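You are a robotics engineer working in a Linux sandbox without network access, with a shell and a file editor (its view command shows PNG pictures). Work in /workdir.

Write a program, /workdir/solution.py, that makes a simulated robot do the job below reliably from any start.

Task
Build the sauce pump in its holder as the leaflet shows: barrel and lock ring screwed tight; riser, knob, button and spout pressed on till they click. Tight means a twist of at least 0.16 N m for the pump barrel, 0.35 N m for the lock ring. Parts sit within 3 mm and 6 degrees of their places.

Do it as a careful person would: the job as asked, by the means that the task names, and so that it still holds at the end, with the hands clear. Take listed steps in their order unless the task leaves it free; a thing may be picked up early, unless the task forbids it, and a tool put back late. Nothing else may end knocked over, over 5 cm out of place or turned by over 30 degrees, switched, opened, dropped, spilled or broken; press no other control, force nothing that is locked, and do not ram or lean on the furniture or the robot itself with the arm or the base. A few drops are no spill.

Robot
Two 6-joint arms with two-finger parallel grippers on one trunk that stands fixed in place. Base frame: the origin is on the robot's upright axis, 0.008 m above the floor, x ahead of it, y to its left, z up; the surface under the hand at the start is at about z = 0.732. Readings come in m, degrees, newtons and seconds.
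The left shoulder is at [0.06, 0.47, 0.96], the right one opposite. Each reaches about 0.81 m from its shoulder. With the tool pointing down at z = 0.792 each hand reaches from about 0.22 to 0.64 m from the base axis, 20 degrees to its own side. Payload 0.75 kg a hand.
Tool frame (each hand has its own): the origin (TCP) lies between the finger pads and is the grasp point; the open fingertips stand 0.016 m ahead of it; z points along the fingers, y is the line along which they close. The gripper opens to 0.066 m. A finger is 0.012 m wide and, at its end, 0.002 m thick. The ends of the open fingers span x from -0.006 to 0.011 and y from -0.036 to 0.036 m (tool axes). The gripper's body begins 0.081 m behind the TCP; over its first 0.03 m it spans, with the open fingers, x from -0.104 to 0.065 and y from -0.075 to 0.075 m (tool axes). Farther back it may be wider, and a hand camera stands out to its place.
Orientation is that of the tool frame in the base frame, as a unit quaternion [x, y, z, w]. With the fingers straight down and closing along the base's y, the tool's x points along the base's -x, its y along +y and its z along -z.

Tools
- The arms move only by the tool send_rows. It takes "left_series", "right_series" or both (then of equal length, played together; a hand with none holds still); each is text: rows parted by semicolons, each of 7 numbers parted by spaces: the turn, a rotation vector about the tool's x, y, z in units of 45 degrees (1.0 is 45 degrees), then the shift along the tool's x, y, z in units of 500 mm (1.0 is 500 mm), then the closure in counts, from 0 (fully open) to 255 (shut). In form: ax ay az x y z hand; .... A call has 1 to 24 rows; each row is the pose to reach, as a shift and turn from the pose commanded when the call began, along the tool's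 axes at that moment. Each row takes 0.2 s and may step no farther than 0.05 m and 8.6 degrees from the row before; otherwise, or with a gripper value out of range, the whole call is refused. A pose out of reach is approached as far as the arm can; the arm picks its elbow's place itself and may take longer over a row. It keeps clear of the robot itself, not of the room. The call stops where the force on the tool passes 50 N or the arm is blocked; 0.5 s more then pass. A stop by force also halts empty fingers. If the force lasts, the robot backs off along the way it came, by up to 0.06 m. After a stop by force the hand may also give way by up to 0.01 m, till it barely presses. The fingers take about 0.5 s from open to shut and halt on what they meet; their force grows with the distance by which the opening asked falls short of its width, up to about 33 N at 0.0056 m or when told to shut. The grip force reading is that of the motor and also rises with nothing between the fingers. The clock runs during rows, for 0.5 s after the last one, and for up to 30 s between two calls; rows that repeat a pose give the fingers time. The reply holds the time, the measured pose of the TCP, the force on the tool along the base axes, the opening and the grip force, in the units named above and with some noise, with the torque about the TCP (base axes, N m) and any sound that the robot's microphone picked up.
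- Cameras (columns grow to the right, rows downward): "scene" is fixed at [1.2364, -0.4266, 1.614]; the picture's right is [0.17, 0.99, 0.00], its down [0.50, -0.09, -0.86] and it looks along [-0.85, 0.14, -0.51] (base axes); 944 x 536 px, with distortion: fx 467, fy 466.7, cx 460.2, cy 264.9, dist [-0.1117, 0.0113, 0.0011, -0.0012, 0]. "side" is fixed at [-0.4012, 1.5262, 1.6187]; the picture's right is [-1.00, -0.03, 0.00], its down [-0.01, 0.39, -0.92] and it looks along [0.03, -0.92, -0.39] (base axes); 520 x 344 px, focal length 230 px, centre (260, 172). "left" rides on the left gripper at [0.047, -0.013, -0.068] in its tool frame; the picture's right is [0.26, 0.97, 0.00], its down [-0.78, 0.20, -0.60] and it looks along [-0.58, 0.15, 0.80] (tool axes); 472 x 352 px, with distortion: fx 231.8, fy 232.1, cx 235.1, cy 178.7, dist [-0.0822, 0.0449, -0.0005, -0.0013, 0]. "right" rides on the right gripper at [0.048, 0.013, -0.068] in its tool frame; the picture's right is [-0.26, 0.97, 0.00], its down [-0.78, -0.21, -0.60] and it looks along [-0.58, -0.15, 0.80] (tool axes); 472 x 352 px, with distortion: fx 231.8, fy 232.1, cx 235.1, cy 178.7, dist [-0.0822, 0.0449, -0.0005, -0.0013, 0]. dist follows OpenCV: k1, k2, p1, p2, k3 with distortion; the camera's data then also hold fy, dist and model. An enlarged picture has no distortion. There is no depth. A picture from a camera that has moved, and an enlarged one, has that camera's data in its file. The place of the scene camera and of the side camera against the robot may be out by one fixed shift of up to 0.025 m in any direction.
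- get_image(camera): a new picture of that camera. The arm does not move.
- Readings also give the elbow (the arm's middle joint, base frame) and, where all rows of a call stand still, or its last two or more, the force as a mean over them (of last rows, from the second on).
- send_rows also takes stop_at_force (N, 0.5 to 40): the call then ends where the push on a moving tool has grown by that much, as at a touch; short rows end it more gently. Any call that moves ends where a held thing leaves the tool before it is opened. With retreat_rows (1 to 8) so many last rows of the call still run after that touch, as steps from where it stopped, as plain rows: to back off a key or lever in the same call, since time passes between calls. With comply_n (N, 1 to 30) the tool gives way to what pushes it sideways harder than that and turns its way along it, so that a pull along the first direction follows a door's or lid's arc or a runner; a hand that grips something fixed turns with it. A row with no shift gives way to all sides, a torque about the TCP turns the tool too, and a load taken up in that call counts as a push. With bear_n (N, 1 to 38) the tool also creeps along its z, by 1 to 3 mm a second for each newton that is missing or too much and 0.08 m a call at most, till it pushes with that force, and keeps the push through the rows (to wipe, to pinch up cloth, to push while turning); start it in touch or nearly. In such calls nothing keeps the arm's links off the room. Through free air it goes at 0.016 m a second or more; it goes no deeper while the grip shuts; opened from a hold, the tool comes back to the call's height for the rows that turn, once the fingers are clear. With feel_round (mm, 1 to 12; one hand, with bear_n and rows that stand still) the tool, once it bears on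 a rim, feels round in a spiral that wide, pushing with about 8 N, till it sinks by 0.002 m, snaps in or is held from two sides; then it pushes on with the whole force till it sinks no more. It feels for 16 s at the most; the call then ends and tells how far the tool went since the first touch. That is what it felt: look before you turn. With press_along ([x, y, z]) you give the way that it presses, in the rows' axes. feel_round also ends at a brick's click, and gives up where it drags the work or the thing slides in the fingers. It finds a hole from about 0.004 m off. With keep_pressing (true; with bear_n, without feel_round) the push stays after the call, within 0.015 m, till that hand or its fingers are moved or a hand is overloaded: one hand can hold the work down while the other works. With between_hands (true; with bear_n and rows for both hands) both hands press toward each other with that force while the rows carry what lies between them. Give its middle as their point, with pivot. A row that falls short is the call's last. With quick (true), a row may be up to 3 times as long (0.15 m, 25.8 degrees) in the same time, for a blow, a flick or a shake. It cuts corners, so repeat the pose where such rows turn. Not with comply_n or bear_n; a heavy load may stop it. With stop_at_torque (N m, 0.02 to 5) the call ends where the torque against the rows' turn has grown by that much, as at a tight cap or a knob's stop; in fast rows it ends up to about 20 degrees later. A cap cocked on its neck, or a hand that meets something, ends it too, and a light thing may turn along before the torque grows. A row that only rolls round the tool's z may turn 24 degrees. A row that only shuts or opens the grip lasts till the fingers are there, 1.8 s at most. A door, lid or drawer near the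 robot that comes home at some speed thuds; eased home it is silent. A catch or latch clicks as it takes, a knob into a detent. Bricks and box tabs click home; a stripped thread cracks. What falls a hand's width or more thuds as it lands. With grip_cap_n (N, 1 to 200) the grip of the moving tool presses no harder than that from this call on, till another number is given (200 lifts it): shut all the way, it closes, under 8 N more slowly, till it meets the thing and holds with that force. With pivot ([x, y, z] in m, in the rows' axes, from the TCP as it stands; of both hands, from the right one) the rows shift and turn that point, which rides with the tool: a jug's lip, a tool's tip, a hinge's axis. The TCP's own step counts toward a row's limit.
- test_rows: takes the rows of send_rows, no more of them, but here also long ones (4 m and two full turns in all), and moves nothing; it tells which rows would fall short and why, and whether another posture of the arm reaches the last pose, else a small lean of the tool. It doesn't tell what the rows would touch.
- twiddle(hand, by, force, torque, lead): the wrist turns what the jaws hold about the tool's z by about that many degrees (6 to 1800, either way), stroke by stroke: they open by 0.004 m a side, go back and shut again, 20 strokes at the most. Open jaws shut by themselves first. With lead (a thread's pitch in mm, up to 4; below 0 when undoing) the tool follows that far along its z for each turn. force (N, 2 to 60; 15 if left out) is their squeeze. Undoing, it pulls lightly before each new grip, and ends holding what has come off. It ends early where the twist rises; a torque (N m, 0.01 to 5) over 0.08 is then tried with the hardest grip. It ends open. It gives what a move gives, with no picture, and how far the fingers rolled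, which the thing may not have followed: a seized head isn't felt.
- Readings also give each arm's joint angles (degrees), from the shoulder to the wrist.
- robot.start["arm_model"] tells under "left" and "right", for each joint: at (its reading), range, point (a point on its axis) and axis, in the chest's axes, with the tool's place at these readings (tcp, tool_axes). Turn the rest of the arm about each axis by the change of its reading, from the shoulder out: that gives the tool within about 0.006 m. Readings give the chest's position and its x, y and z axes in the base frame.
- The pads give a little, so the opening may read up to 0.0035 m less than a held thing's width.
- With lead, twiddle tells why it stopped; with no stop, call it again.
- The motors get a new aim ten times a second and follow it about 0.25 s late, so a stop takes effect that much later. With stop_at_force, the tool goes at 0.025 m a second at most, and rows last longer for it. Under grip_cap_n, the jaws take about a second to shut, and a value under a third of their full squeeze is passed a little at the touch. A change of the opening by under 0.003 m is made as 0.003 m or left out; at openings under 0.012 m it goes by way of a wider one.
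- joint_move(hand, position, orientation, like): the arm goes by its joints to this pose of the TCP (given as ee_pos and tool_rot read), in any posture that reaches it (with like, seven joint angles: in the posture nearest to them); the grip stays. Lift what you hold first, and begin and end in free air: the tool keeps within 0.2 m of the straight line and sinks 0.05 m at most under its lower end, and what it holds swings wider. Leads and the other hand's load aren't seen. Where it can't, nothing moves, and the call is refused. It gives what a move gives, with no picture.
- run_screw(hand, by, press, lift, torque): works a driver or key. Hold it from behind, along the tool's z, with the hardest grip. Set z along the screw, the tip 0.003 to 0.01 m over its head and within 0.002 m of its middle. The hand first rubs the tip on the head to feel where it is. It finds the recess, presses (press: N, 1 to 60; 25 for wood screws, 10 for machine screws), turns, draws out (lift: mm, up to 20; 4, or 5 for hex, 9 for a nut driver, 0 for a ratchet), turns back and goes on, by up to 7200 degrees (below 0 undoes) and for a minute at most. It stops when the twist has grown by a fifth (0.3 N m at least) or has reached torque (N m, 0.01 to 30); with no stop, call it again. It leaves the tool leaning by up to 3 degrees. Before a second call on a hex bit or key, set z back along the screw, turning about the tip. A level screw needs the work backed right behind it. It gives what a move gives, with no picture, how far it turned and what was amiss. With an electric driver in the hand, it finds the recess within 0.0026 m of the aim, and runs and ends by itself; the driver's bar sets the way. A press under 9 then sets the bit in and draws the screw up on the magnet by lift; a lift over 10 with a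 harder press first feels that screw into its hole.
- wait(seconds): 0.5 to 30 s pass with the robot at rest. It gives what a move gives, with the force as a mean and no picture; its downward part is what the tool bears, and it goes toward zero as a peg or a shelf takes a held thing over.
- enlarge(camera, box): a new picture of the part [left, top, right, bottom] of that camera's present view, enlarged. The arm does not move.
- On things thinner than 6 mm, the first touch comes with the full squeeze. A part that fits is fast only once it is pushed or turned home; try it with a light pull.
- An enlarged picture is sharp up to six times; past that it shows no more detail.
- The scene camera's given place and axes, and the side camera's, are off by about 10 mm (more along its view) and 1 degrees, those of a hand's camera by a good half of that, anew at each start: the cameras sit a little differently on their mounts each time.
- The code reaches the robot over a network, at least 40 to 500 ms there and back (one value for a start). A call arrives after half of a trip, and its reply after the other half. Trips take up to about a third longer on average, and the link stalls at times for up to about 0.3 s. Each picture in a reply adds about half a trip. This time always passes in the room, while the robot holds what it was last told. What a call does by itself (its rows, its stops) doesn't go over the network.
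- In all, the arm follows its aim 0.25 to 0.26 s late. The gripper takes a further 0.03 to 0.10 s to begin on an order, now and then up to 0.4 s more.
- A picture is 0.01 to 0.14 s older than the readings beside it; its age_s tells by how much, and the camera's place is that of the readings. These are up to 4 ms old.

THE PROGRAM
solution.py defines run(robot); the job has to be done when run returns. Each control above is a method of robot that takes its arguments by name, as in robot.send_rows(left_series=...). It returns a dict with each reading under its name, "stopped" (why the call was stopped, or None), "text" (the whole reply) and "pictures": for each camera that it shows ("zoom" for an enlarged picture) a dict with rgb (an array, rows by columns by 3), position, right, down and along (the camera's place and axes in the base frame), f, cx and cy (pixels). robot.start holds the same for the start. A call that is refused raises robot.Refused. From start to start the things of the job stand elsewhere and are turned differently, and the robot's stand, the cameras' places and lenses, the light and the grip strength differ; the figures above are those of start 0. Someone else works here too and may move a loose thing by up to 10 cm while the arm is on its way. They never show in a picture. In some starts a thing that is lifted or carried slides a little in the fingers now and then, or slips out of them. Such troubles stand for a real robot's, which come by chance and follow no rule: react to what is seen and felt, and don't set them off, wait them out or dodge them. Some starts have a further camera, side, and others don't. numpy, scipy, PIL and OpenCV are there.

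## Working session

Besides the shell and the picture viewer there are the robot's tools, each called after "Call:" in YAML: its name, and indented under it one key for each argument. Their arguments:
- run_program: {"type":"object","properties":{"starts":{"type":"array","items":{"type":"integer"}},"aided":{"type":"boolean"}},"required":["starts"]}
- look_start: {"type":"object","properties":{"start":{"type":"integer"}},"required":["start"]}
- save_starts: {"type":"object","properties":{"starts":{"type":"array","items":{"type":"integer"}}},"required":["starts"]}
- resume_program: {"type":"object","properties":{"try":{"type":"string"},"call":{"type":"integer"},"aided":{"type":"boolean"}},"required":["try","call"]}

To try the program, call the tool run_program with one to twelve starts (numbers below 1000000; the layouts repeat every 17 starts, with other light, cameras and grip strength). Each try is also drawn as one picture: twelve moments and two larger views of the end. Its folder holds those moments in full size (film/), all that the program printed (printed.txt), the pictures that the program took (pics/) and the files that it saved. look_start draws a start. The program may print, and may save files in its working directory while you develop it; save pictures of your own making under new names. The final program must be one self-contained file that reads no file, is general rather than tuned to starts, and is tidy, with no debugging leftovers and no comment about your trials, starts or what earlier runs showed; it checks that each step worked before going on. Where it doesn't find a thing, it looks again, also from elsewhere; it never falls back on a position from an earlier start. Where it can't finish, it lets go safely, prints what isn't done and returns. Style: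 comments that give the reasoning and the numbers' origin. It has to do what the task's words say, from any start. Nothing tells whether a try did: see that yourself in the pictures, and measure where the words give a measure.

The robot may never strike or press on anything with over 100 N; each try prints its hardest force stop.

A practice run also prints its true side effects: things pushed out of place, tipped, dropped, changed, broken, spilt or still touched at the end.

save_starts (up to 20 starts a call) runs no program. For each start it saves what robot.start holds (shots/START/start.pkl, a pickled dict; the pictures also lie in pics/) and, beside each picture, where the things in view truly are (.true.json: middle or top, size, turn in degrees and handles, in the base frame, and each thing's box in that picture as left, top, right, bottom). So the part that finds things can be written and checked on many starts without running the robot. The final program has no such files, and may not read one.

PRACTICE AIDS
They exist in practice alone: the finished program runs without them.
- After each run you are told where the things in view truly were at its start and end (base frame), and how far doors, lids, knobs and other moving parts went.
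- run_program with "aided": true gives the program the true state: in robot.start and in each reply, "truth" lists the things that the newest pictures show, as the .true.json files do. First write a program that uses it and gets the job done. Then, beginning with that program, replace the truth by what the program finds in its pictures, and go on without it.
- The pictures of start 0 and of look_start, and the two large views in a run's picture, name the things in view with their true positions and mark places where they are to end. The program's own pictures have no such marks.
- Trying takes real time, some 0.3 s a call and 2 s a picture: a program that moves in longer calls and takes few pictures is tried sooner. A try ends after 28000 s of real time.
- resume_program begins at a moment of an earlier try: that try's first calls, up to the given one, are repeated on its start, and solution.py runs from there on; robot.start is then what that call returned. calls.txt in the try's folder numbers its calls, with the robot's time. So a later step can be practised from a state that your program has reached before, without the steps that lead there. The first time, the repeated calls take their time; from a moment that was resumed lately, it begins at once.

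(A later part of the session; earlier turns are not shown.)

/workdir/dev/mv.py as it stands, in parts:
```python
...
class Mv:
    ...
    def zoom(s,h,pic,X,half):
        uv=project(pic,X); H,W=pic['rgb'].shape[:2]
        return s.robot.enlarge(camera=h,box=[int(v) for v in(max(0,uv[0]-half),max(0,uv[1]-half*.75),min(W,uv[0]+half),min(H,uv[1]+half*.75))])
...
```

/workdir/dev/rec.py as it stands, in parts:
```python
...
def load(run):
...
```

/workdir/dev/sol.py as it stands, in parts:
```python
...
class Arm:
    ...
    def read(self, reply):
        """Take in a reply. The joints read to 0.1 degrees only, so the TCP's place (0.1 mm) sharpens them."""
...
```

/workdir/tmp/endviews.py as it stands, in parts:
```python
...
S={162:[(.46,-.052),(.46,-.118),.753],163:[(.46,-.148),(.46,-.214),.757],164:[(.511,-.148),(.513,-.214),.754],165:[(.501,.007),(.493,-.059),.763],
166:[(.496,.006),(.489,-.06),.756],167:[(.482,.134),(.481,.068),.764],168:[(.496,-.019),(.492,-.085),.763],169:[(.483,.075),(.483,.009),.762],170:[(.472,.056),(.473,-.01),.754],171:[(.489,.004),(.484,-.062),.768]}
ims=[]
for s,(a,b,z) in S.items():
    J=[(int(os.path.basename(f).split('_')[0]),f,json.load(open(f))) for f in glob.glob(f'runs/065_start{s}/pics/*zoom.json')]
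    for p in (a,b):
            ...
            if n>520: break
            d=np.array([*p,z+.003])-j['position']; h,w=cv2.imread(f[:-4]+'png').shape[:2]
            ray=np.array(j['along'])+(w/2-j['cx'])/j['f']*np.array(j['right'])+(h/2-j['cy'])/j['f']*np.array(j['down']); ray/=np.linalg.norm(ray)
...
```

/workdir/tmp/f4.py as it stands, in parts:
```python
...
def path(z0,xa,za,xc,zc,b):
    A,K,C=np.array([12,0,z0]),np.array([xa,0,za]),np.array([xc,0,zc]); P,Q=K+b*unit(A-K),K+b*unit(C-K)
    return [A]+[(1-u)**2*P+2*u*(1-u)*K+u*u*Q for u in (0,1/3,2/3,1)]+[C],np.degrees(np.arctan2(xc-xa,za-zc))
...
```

View /workdir/tmp/a.png

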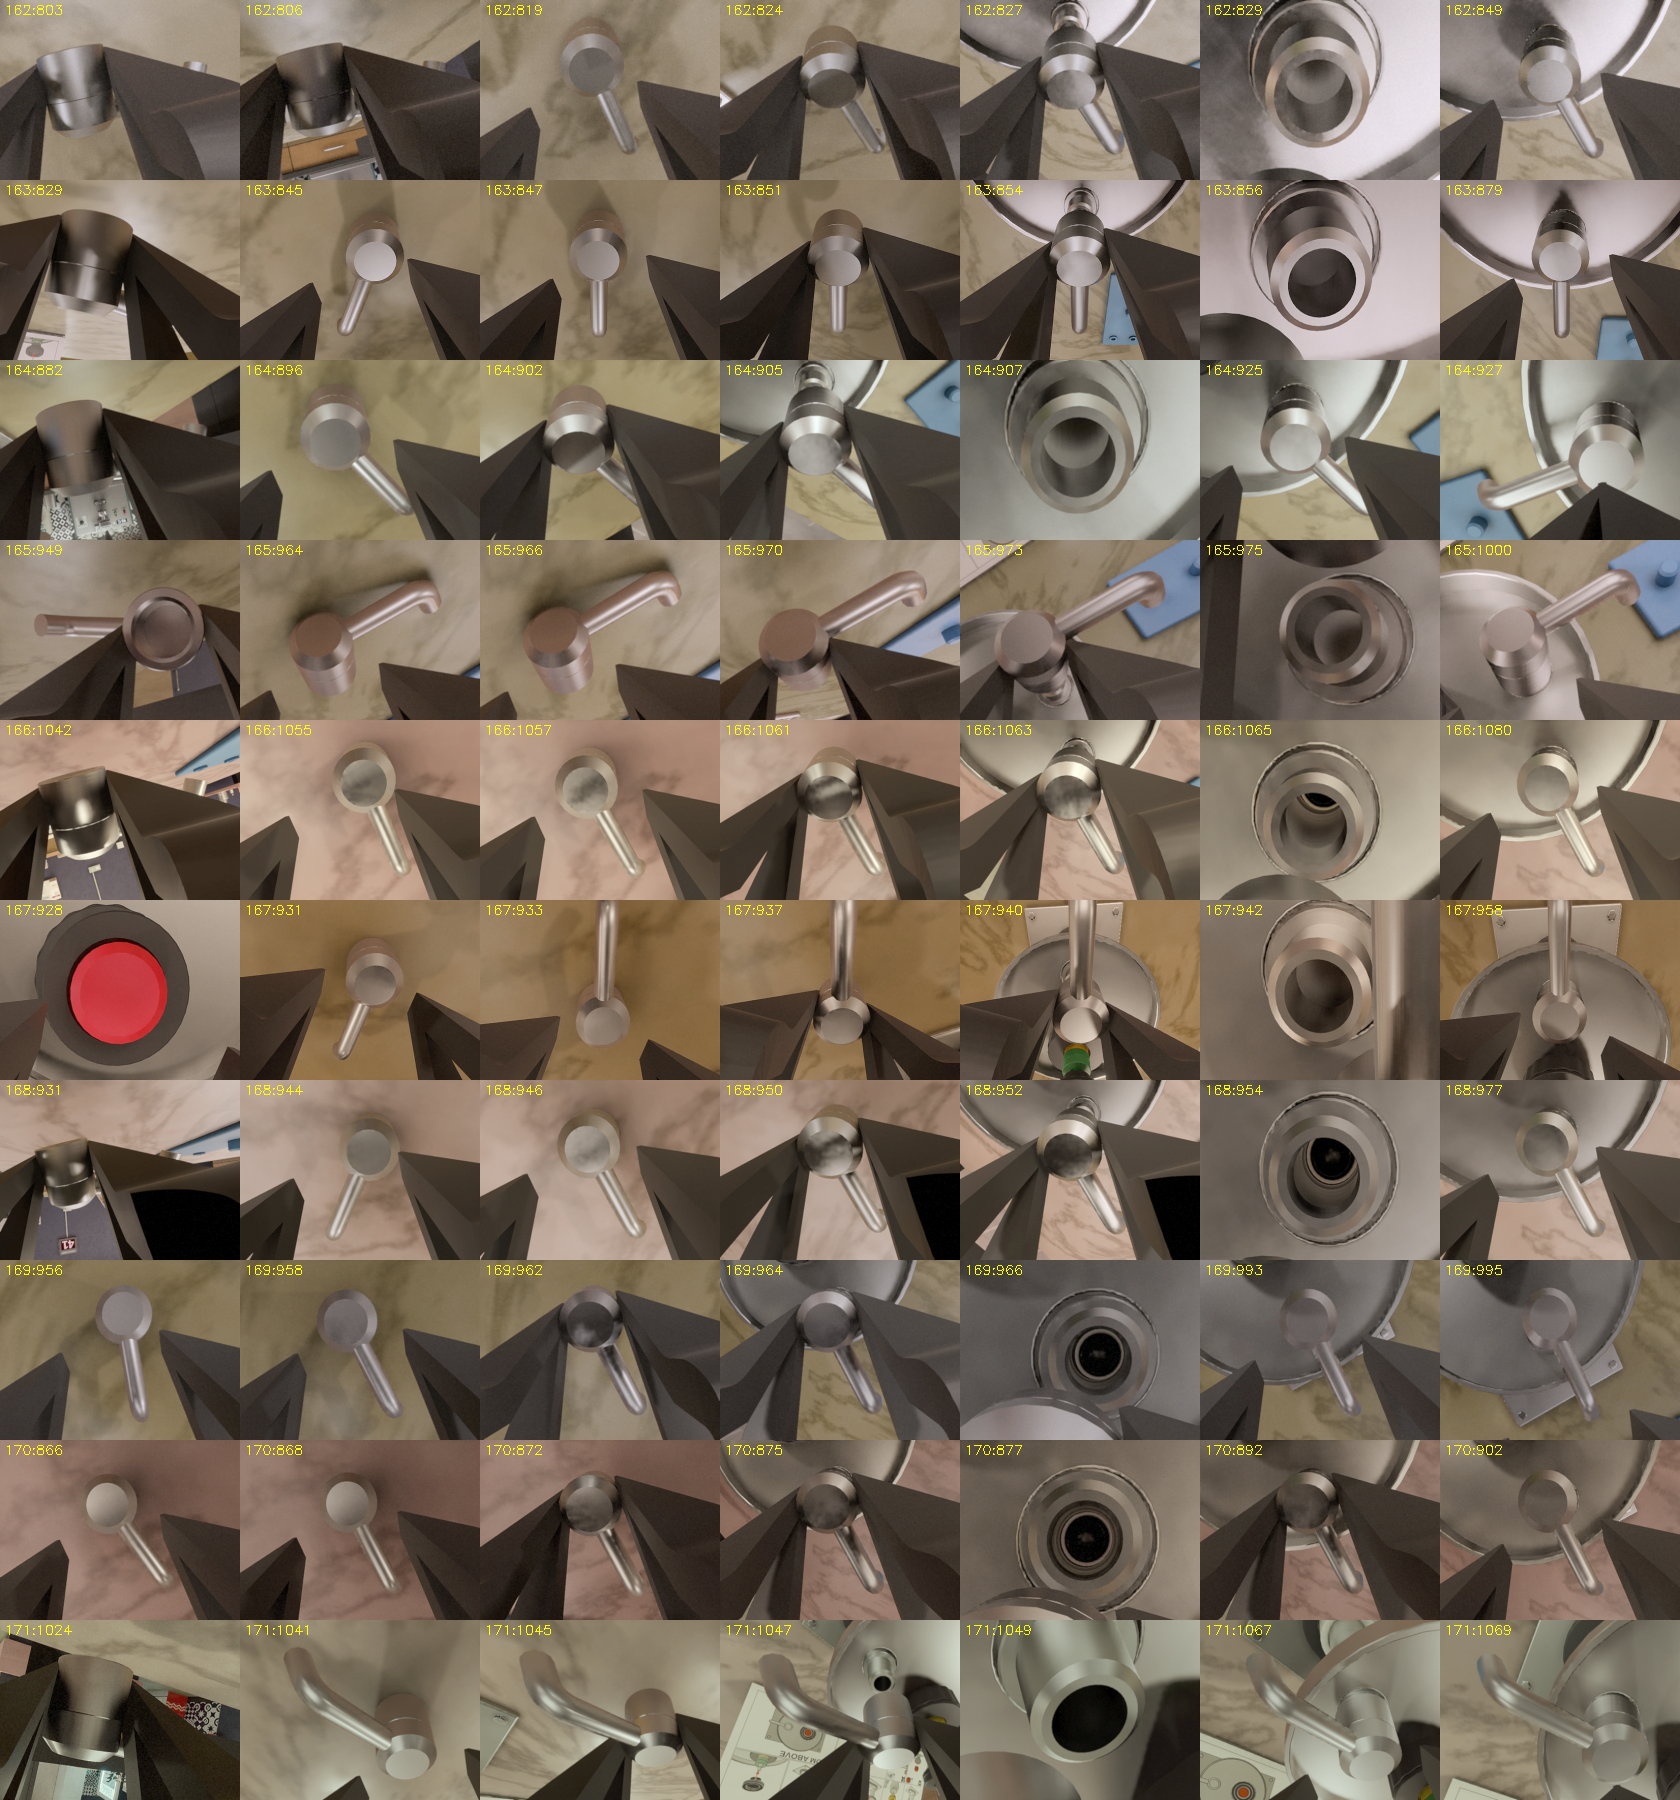

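View /workdir/tmp/b.png

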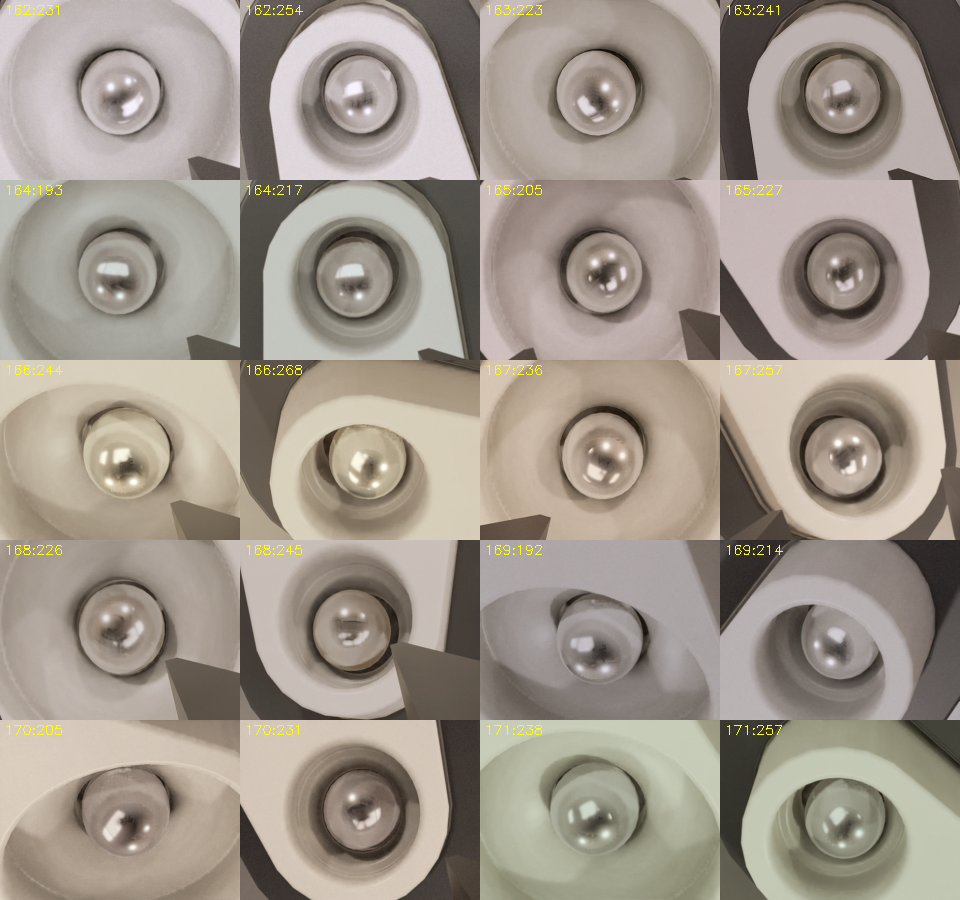

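```bash
cd /workdir && cat > tmp/stack.py <<'EOF'
import glob,cv2,numpy as np,os,json,sys
exec(open('tmp/endviews.py').read().split('ims=[]')[0])
rows=[]
for s in map(int,sys.argv[1:]):
    a,b,z=S[s]; ims=[]
    J=sorted([(int(os.path.basename(f).split('_')[0]),f,json.load(open(f))) for f in glob.glob(f'runs/065_start{s}/pics/*zoom.json')],key=lambda t:t[0])
    for n,f,j in J:
        if n<300: continue
        h,w=cv2.imread(f[:-4]+'png').shape[:2]
        ray=np.array(j['along'])+(w/2-j['cx'])/j['f']*np.array(j['right'])+(h/2-j['cy'])/j['f']*np.array(j['down']); ray/=np.linalg.norm(ray)
        if min(np.linalg.norm(np.cross(np.array([*a,z-.022+hh])-j['position'],ray)) for hh in np.arange(.11,.2,.005))<.02:
            im=cv2.resize(cv2.imread(f[:-4]+'png'),(160,120),interpolation=cv2.INTER_AREA); im=(255*(im/255.)**.7).astype(np.uint8)
            cv2.putText(im,f'{s}:{n}',(4,12),0,.4,(0,255,255),1); ims.append(im)
    while len(ims)%11: ims.append(np.zeros((120,160,3),np.uint8))
    rows+=[np.hstack(ims[i:i+11]) for i in range(0,len(ims),11)]
cv2.imwrite('tmp/a.png',np.vstack(rows))
EOF
python3 tmp/stack.py 163 164 169
```

```text
(no output)
```

View /workdir/tmp/a.png

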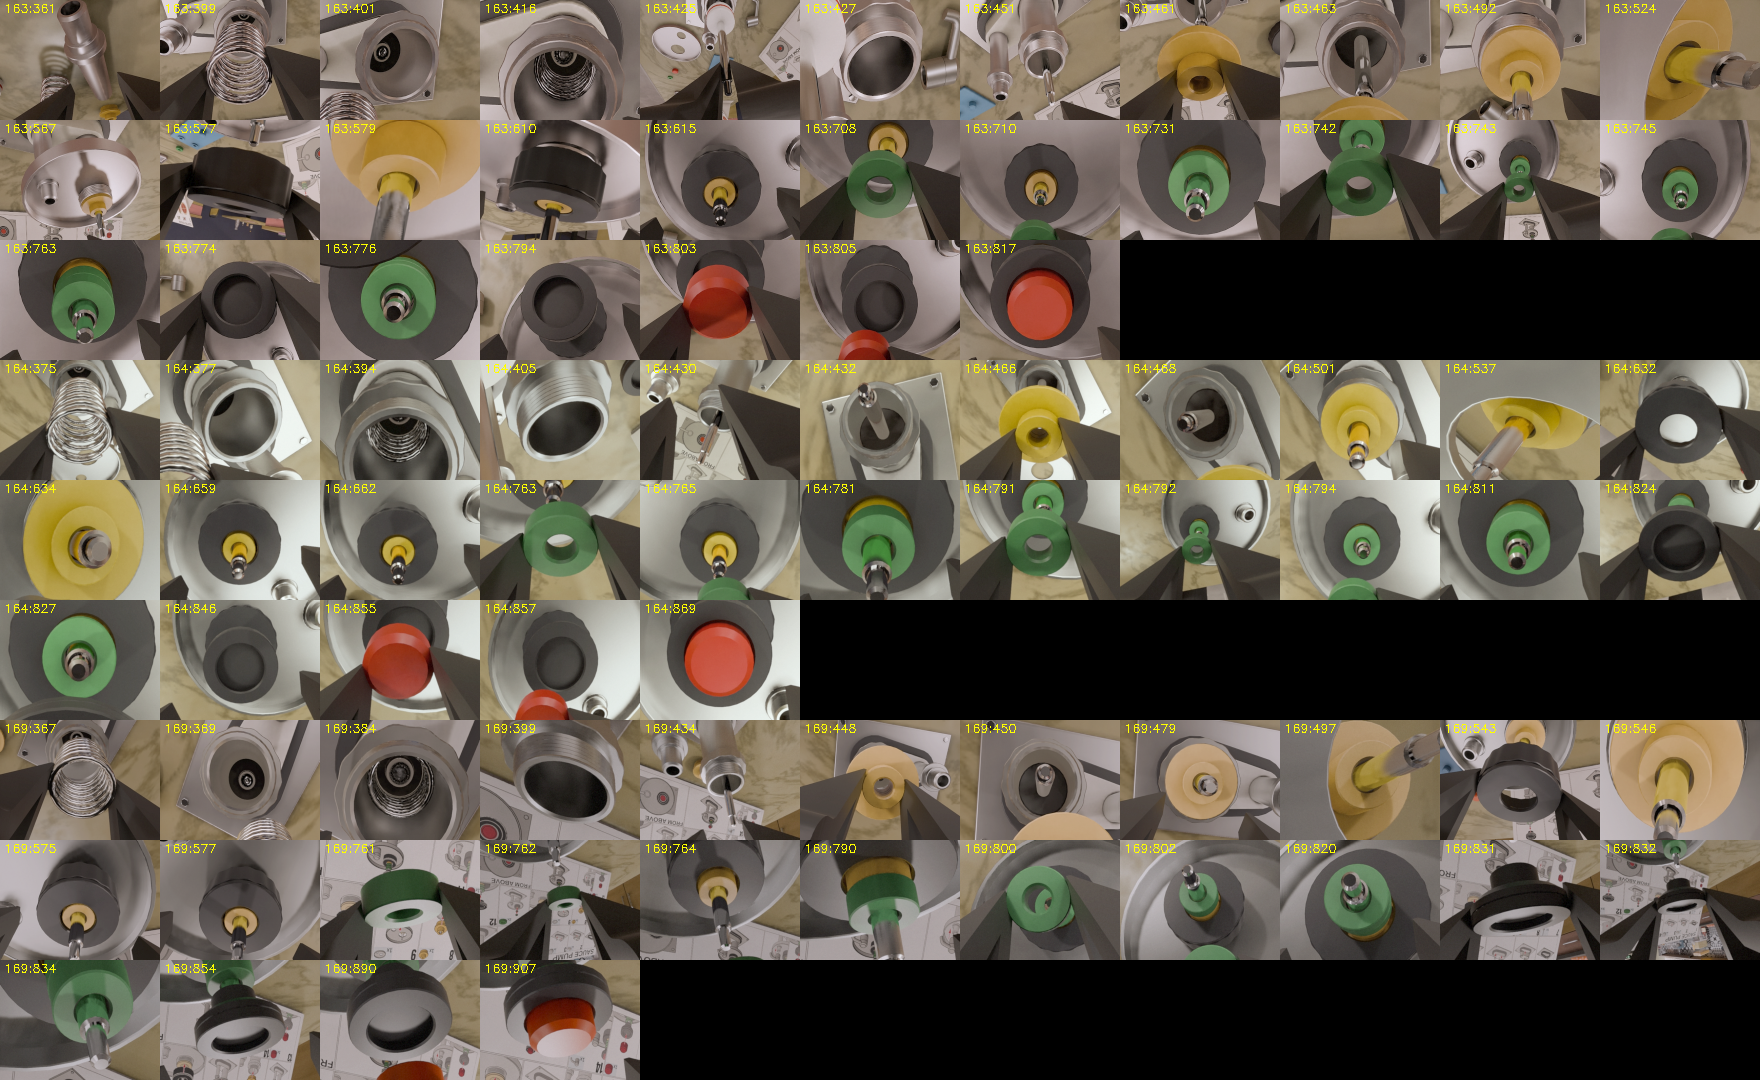

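```bash
cd /workdir && python3 tmp/stack.py 162 165 166 167 168 170
```

```text
(no output)
```

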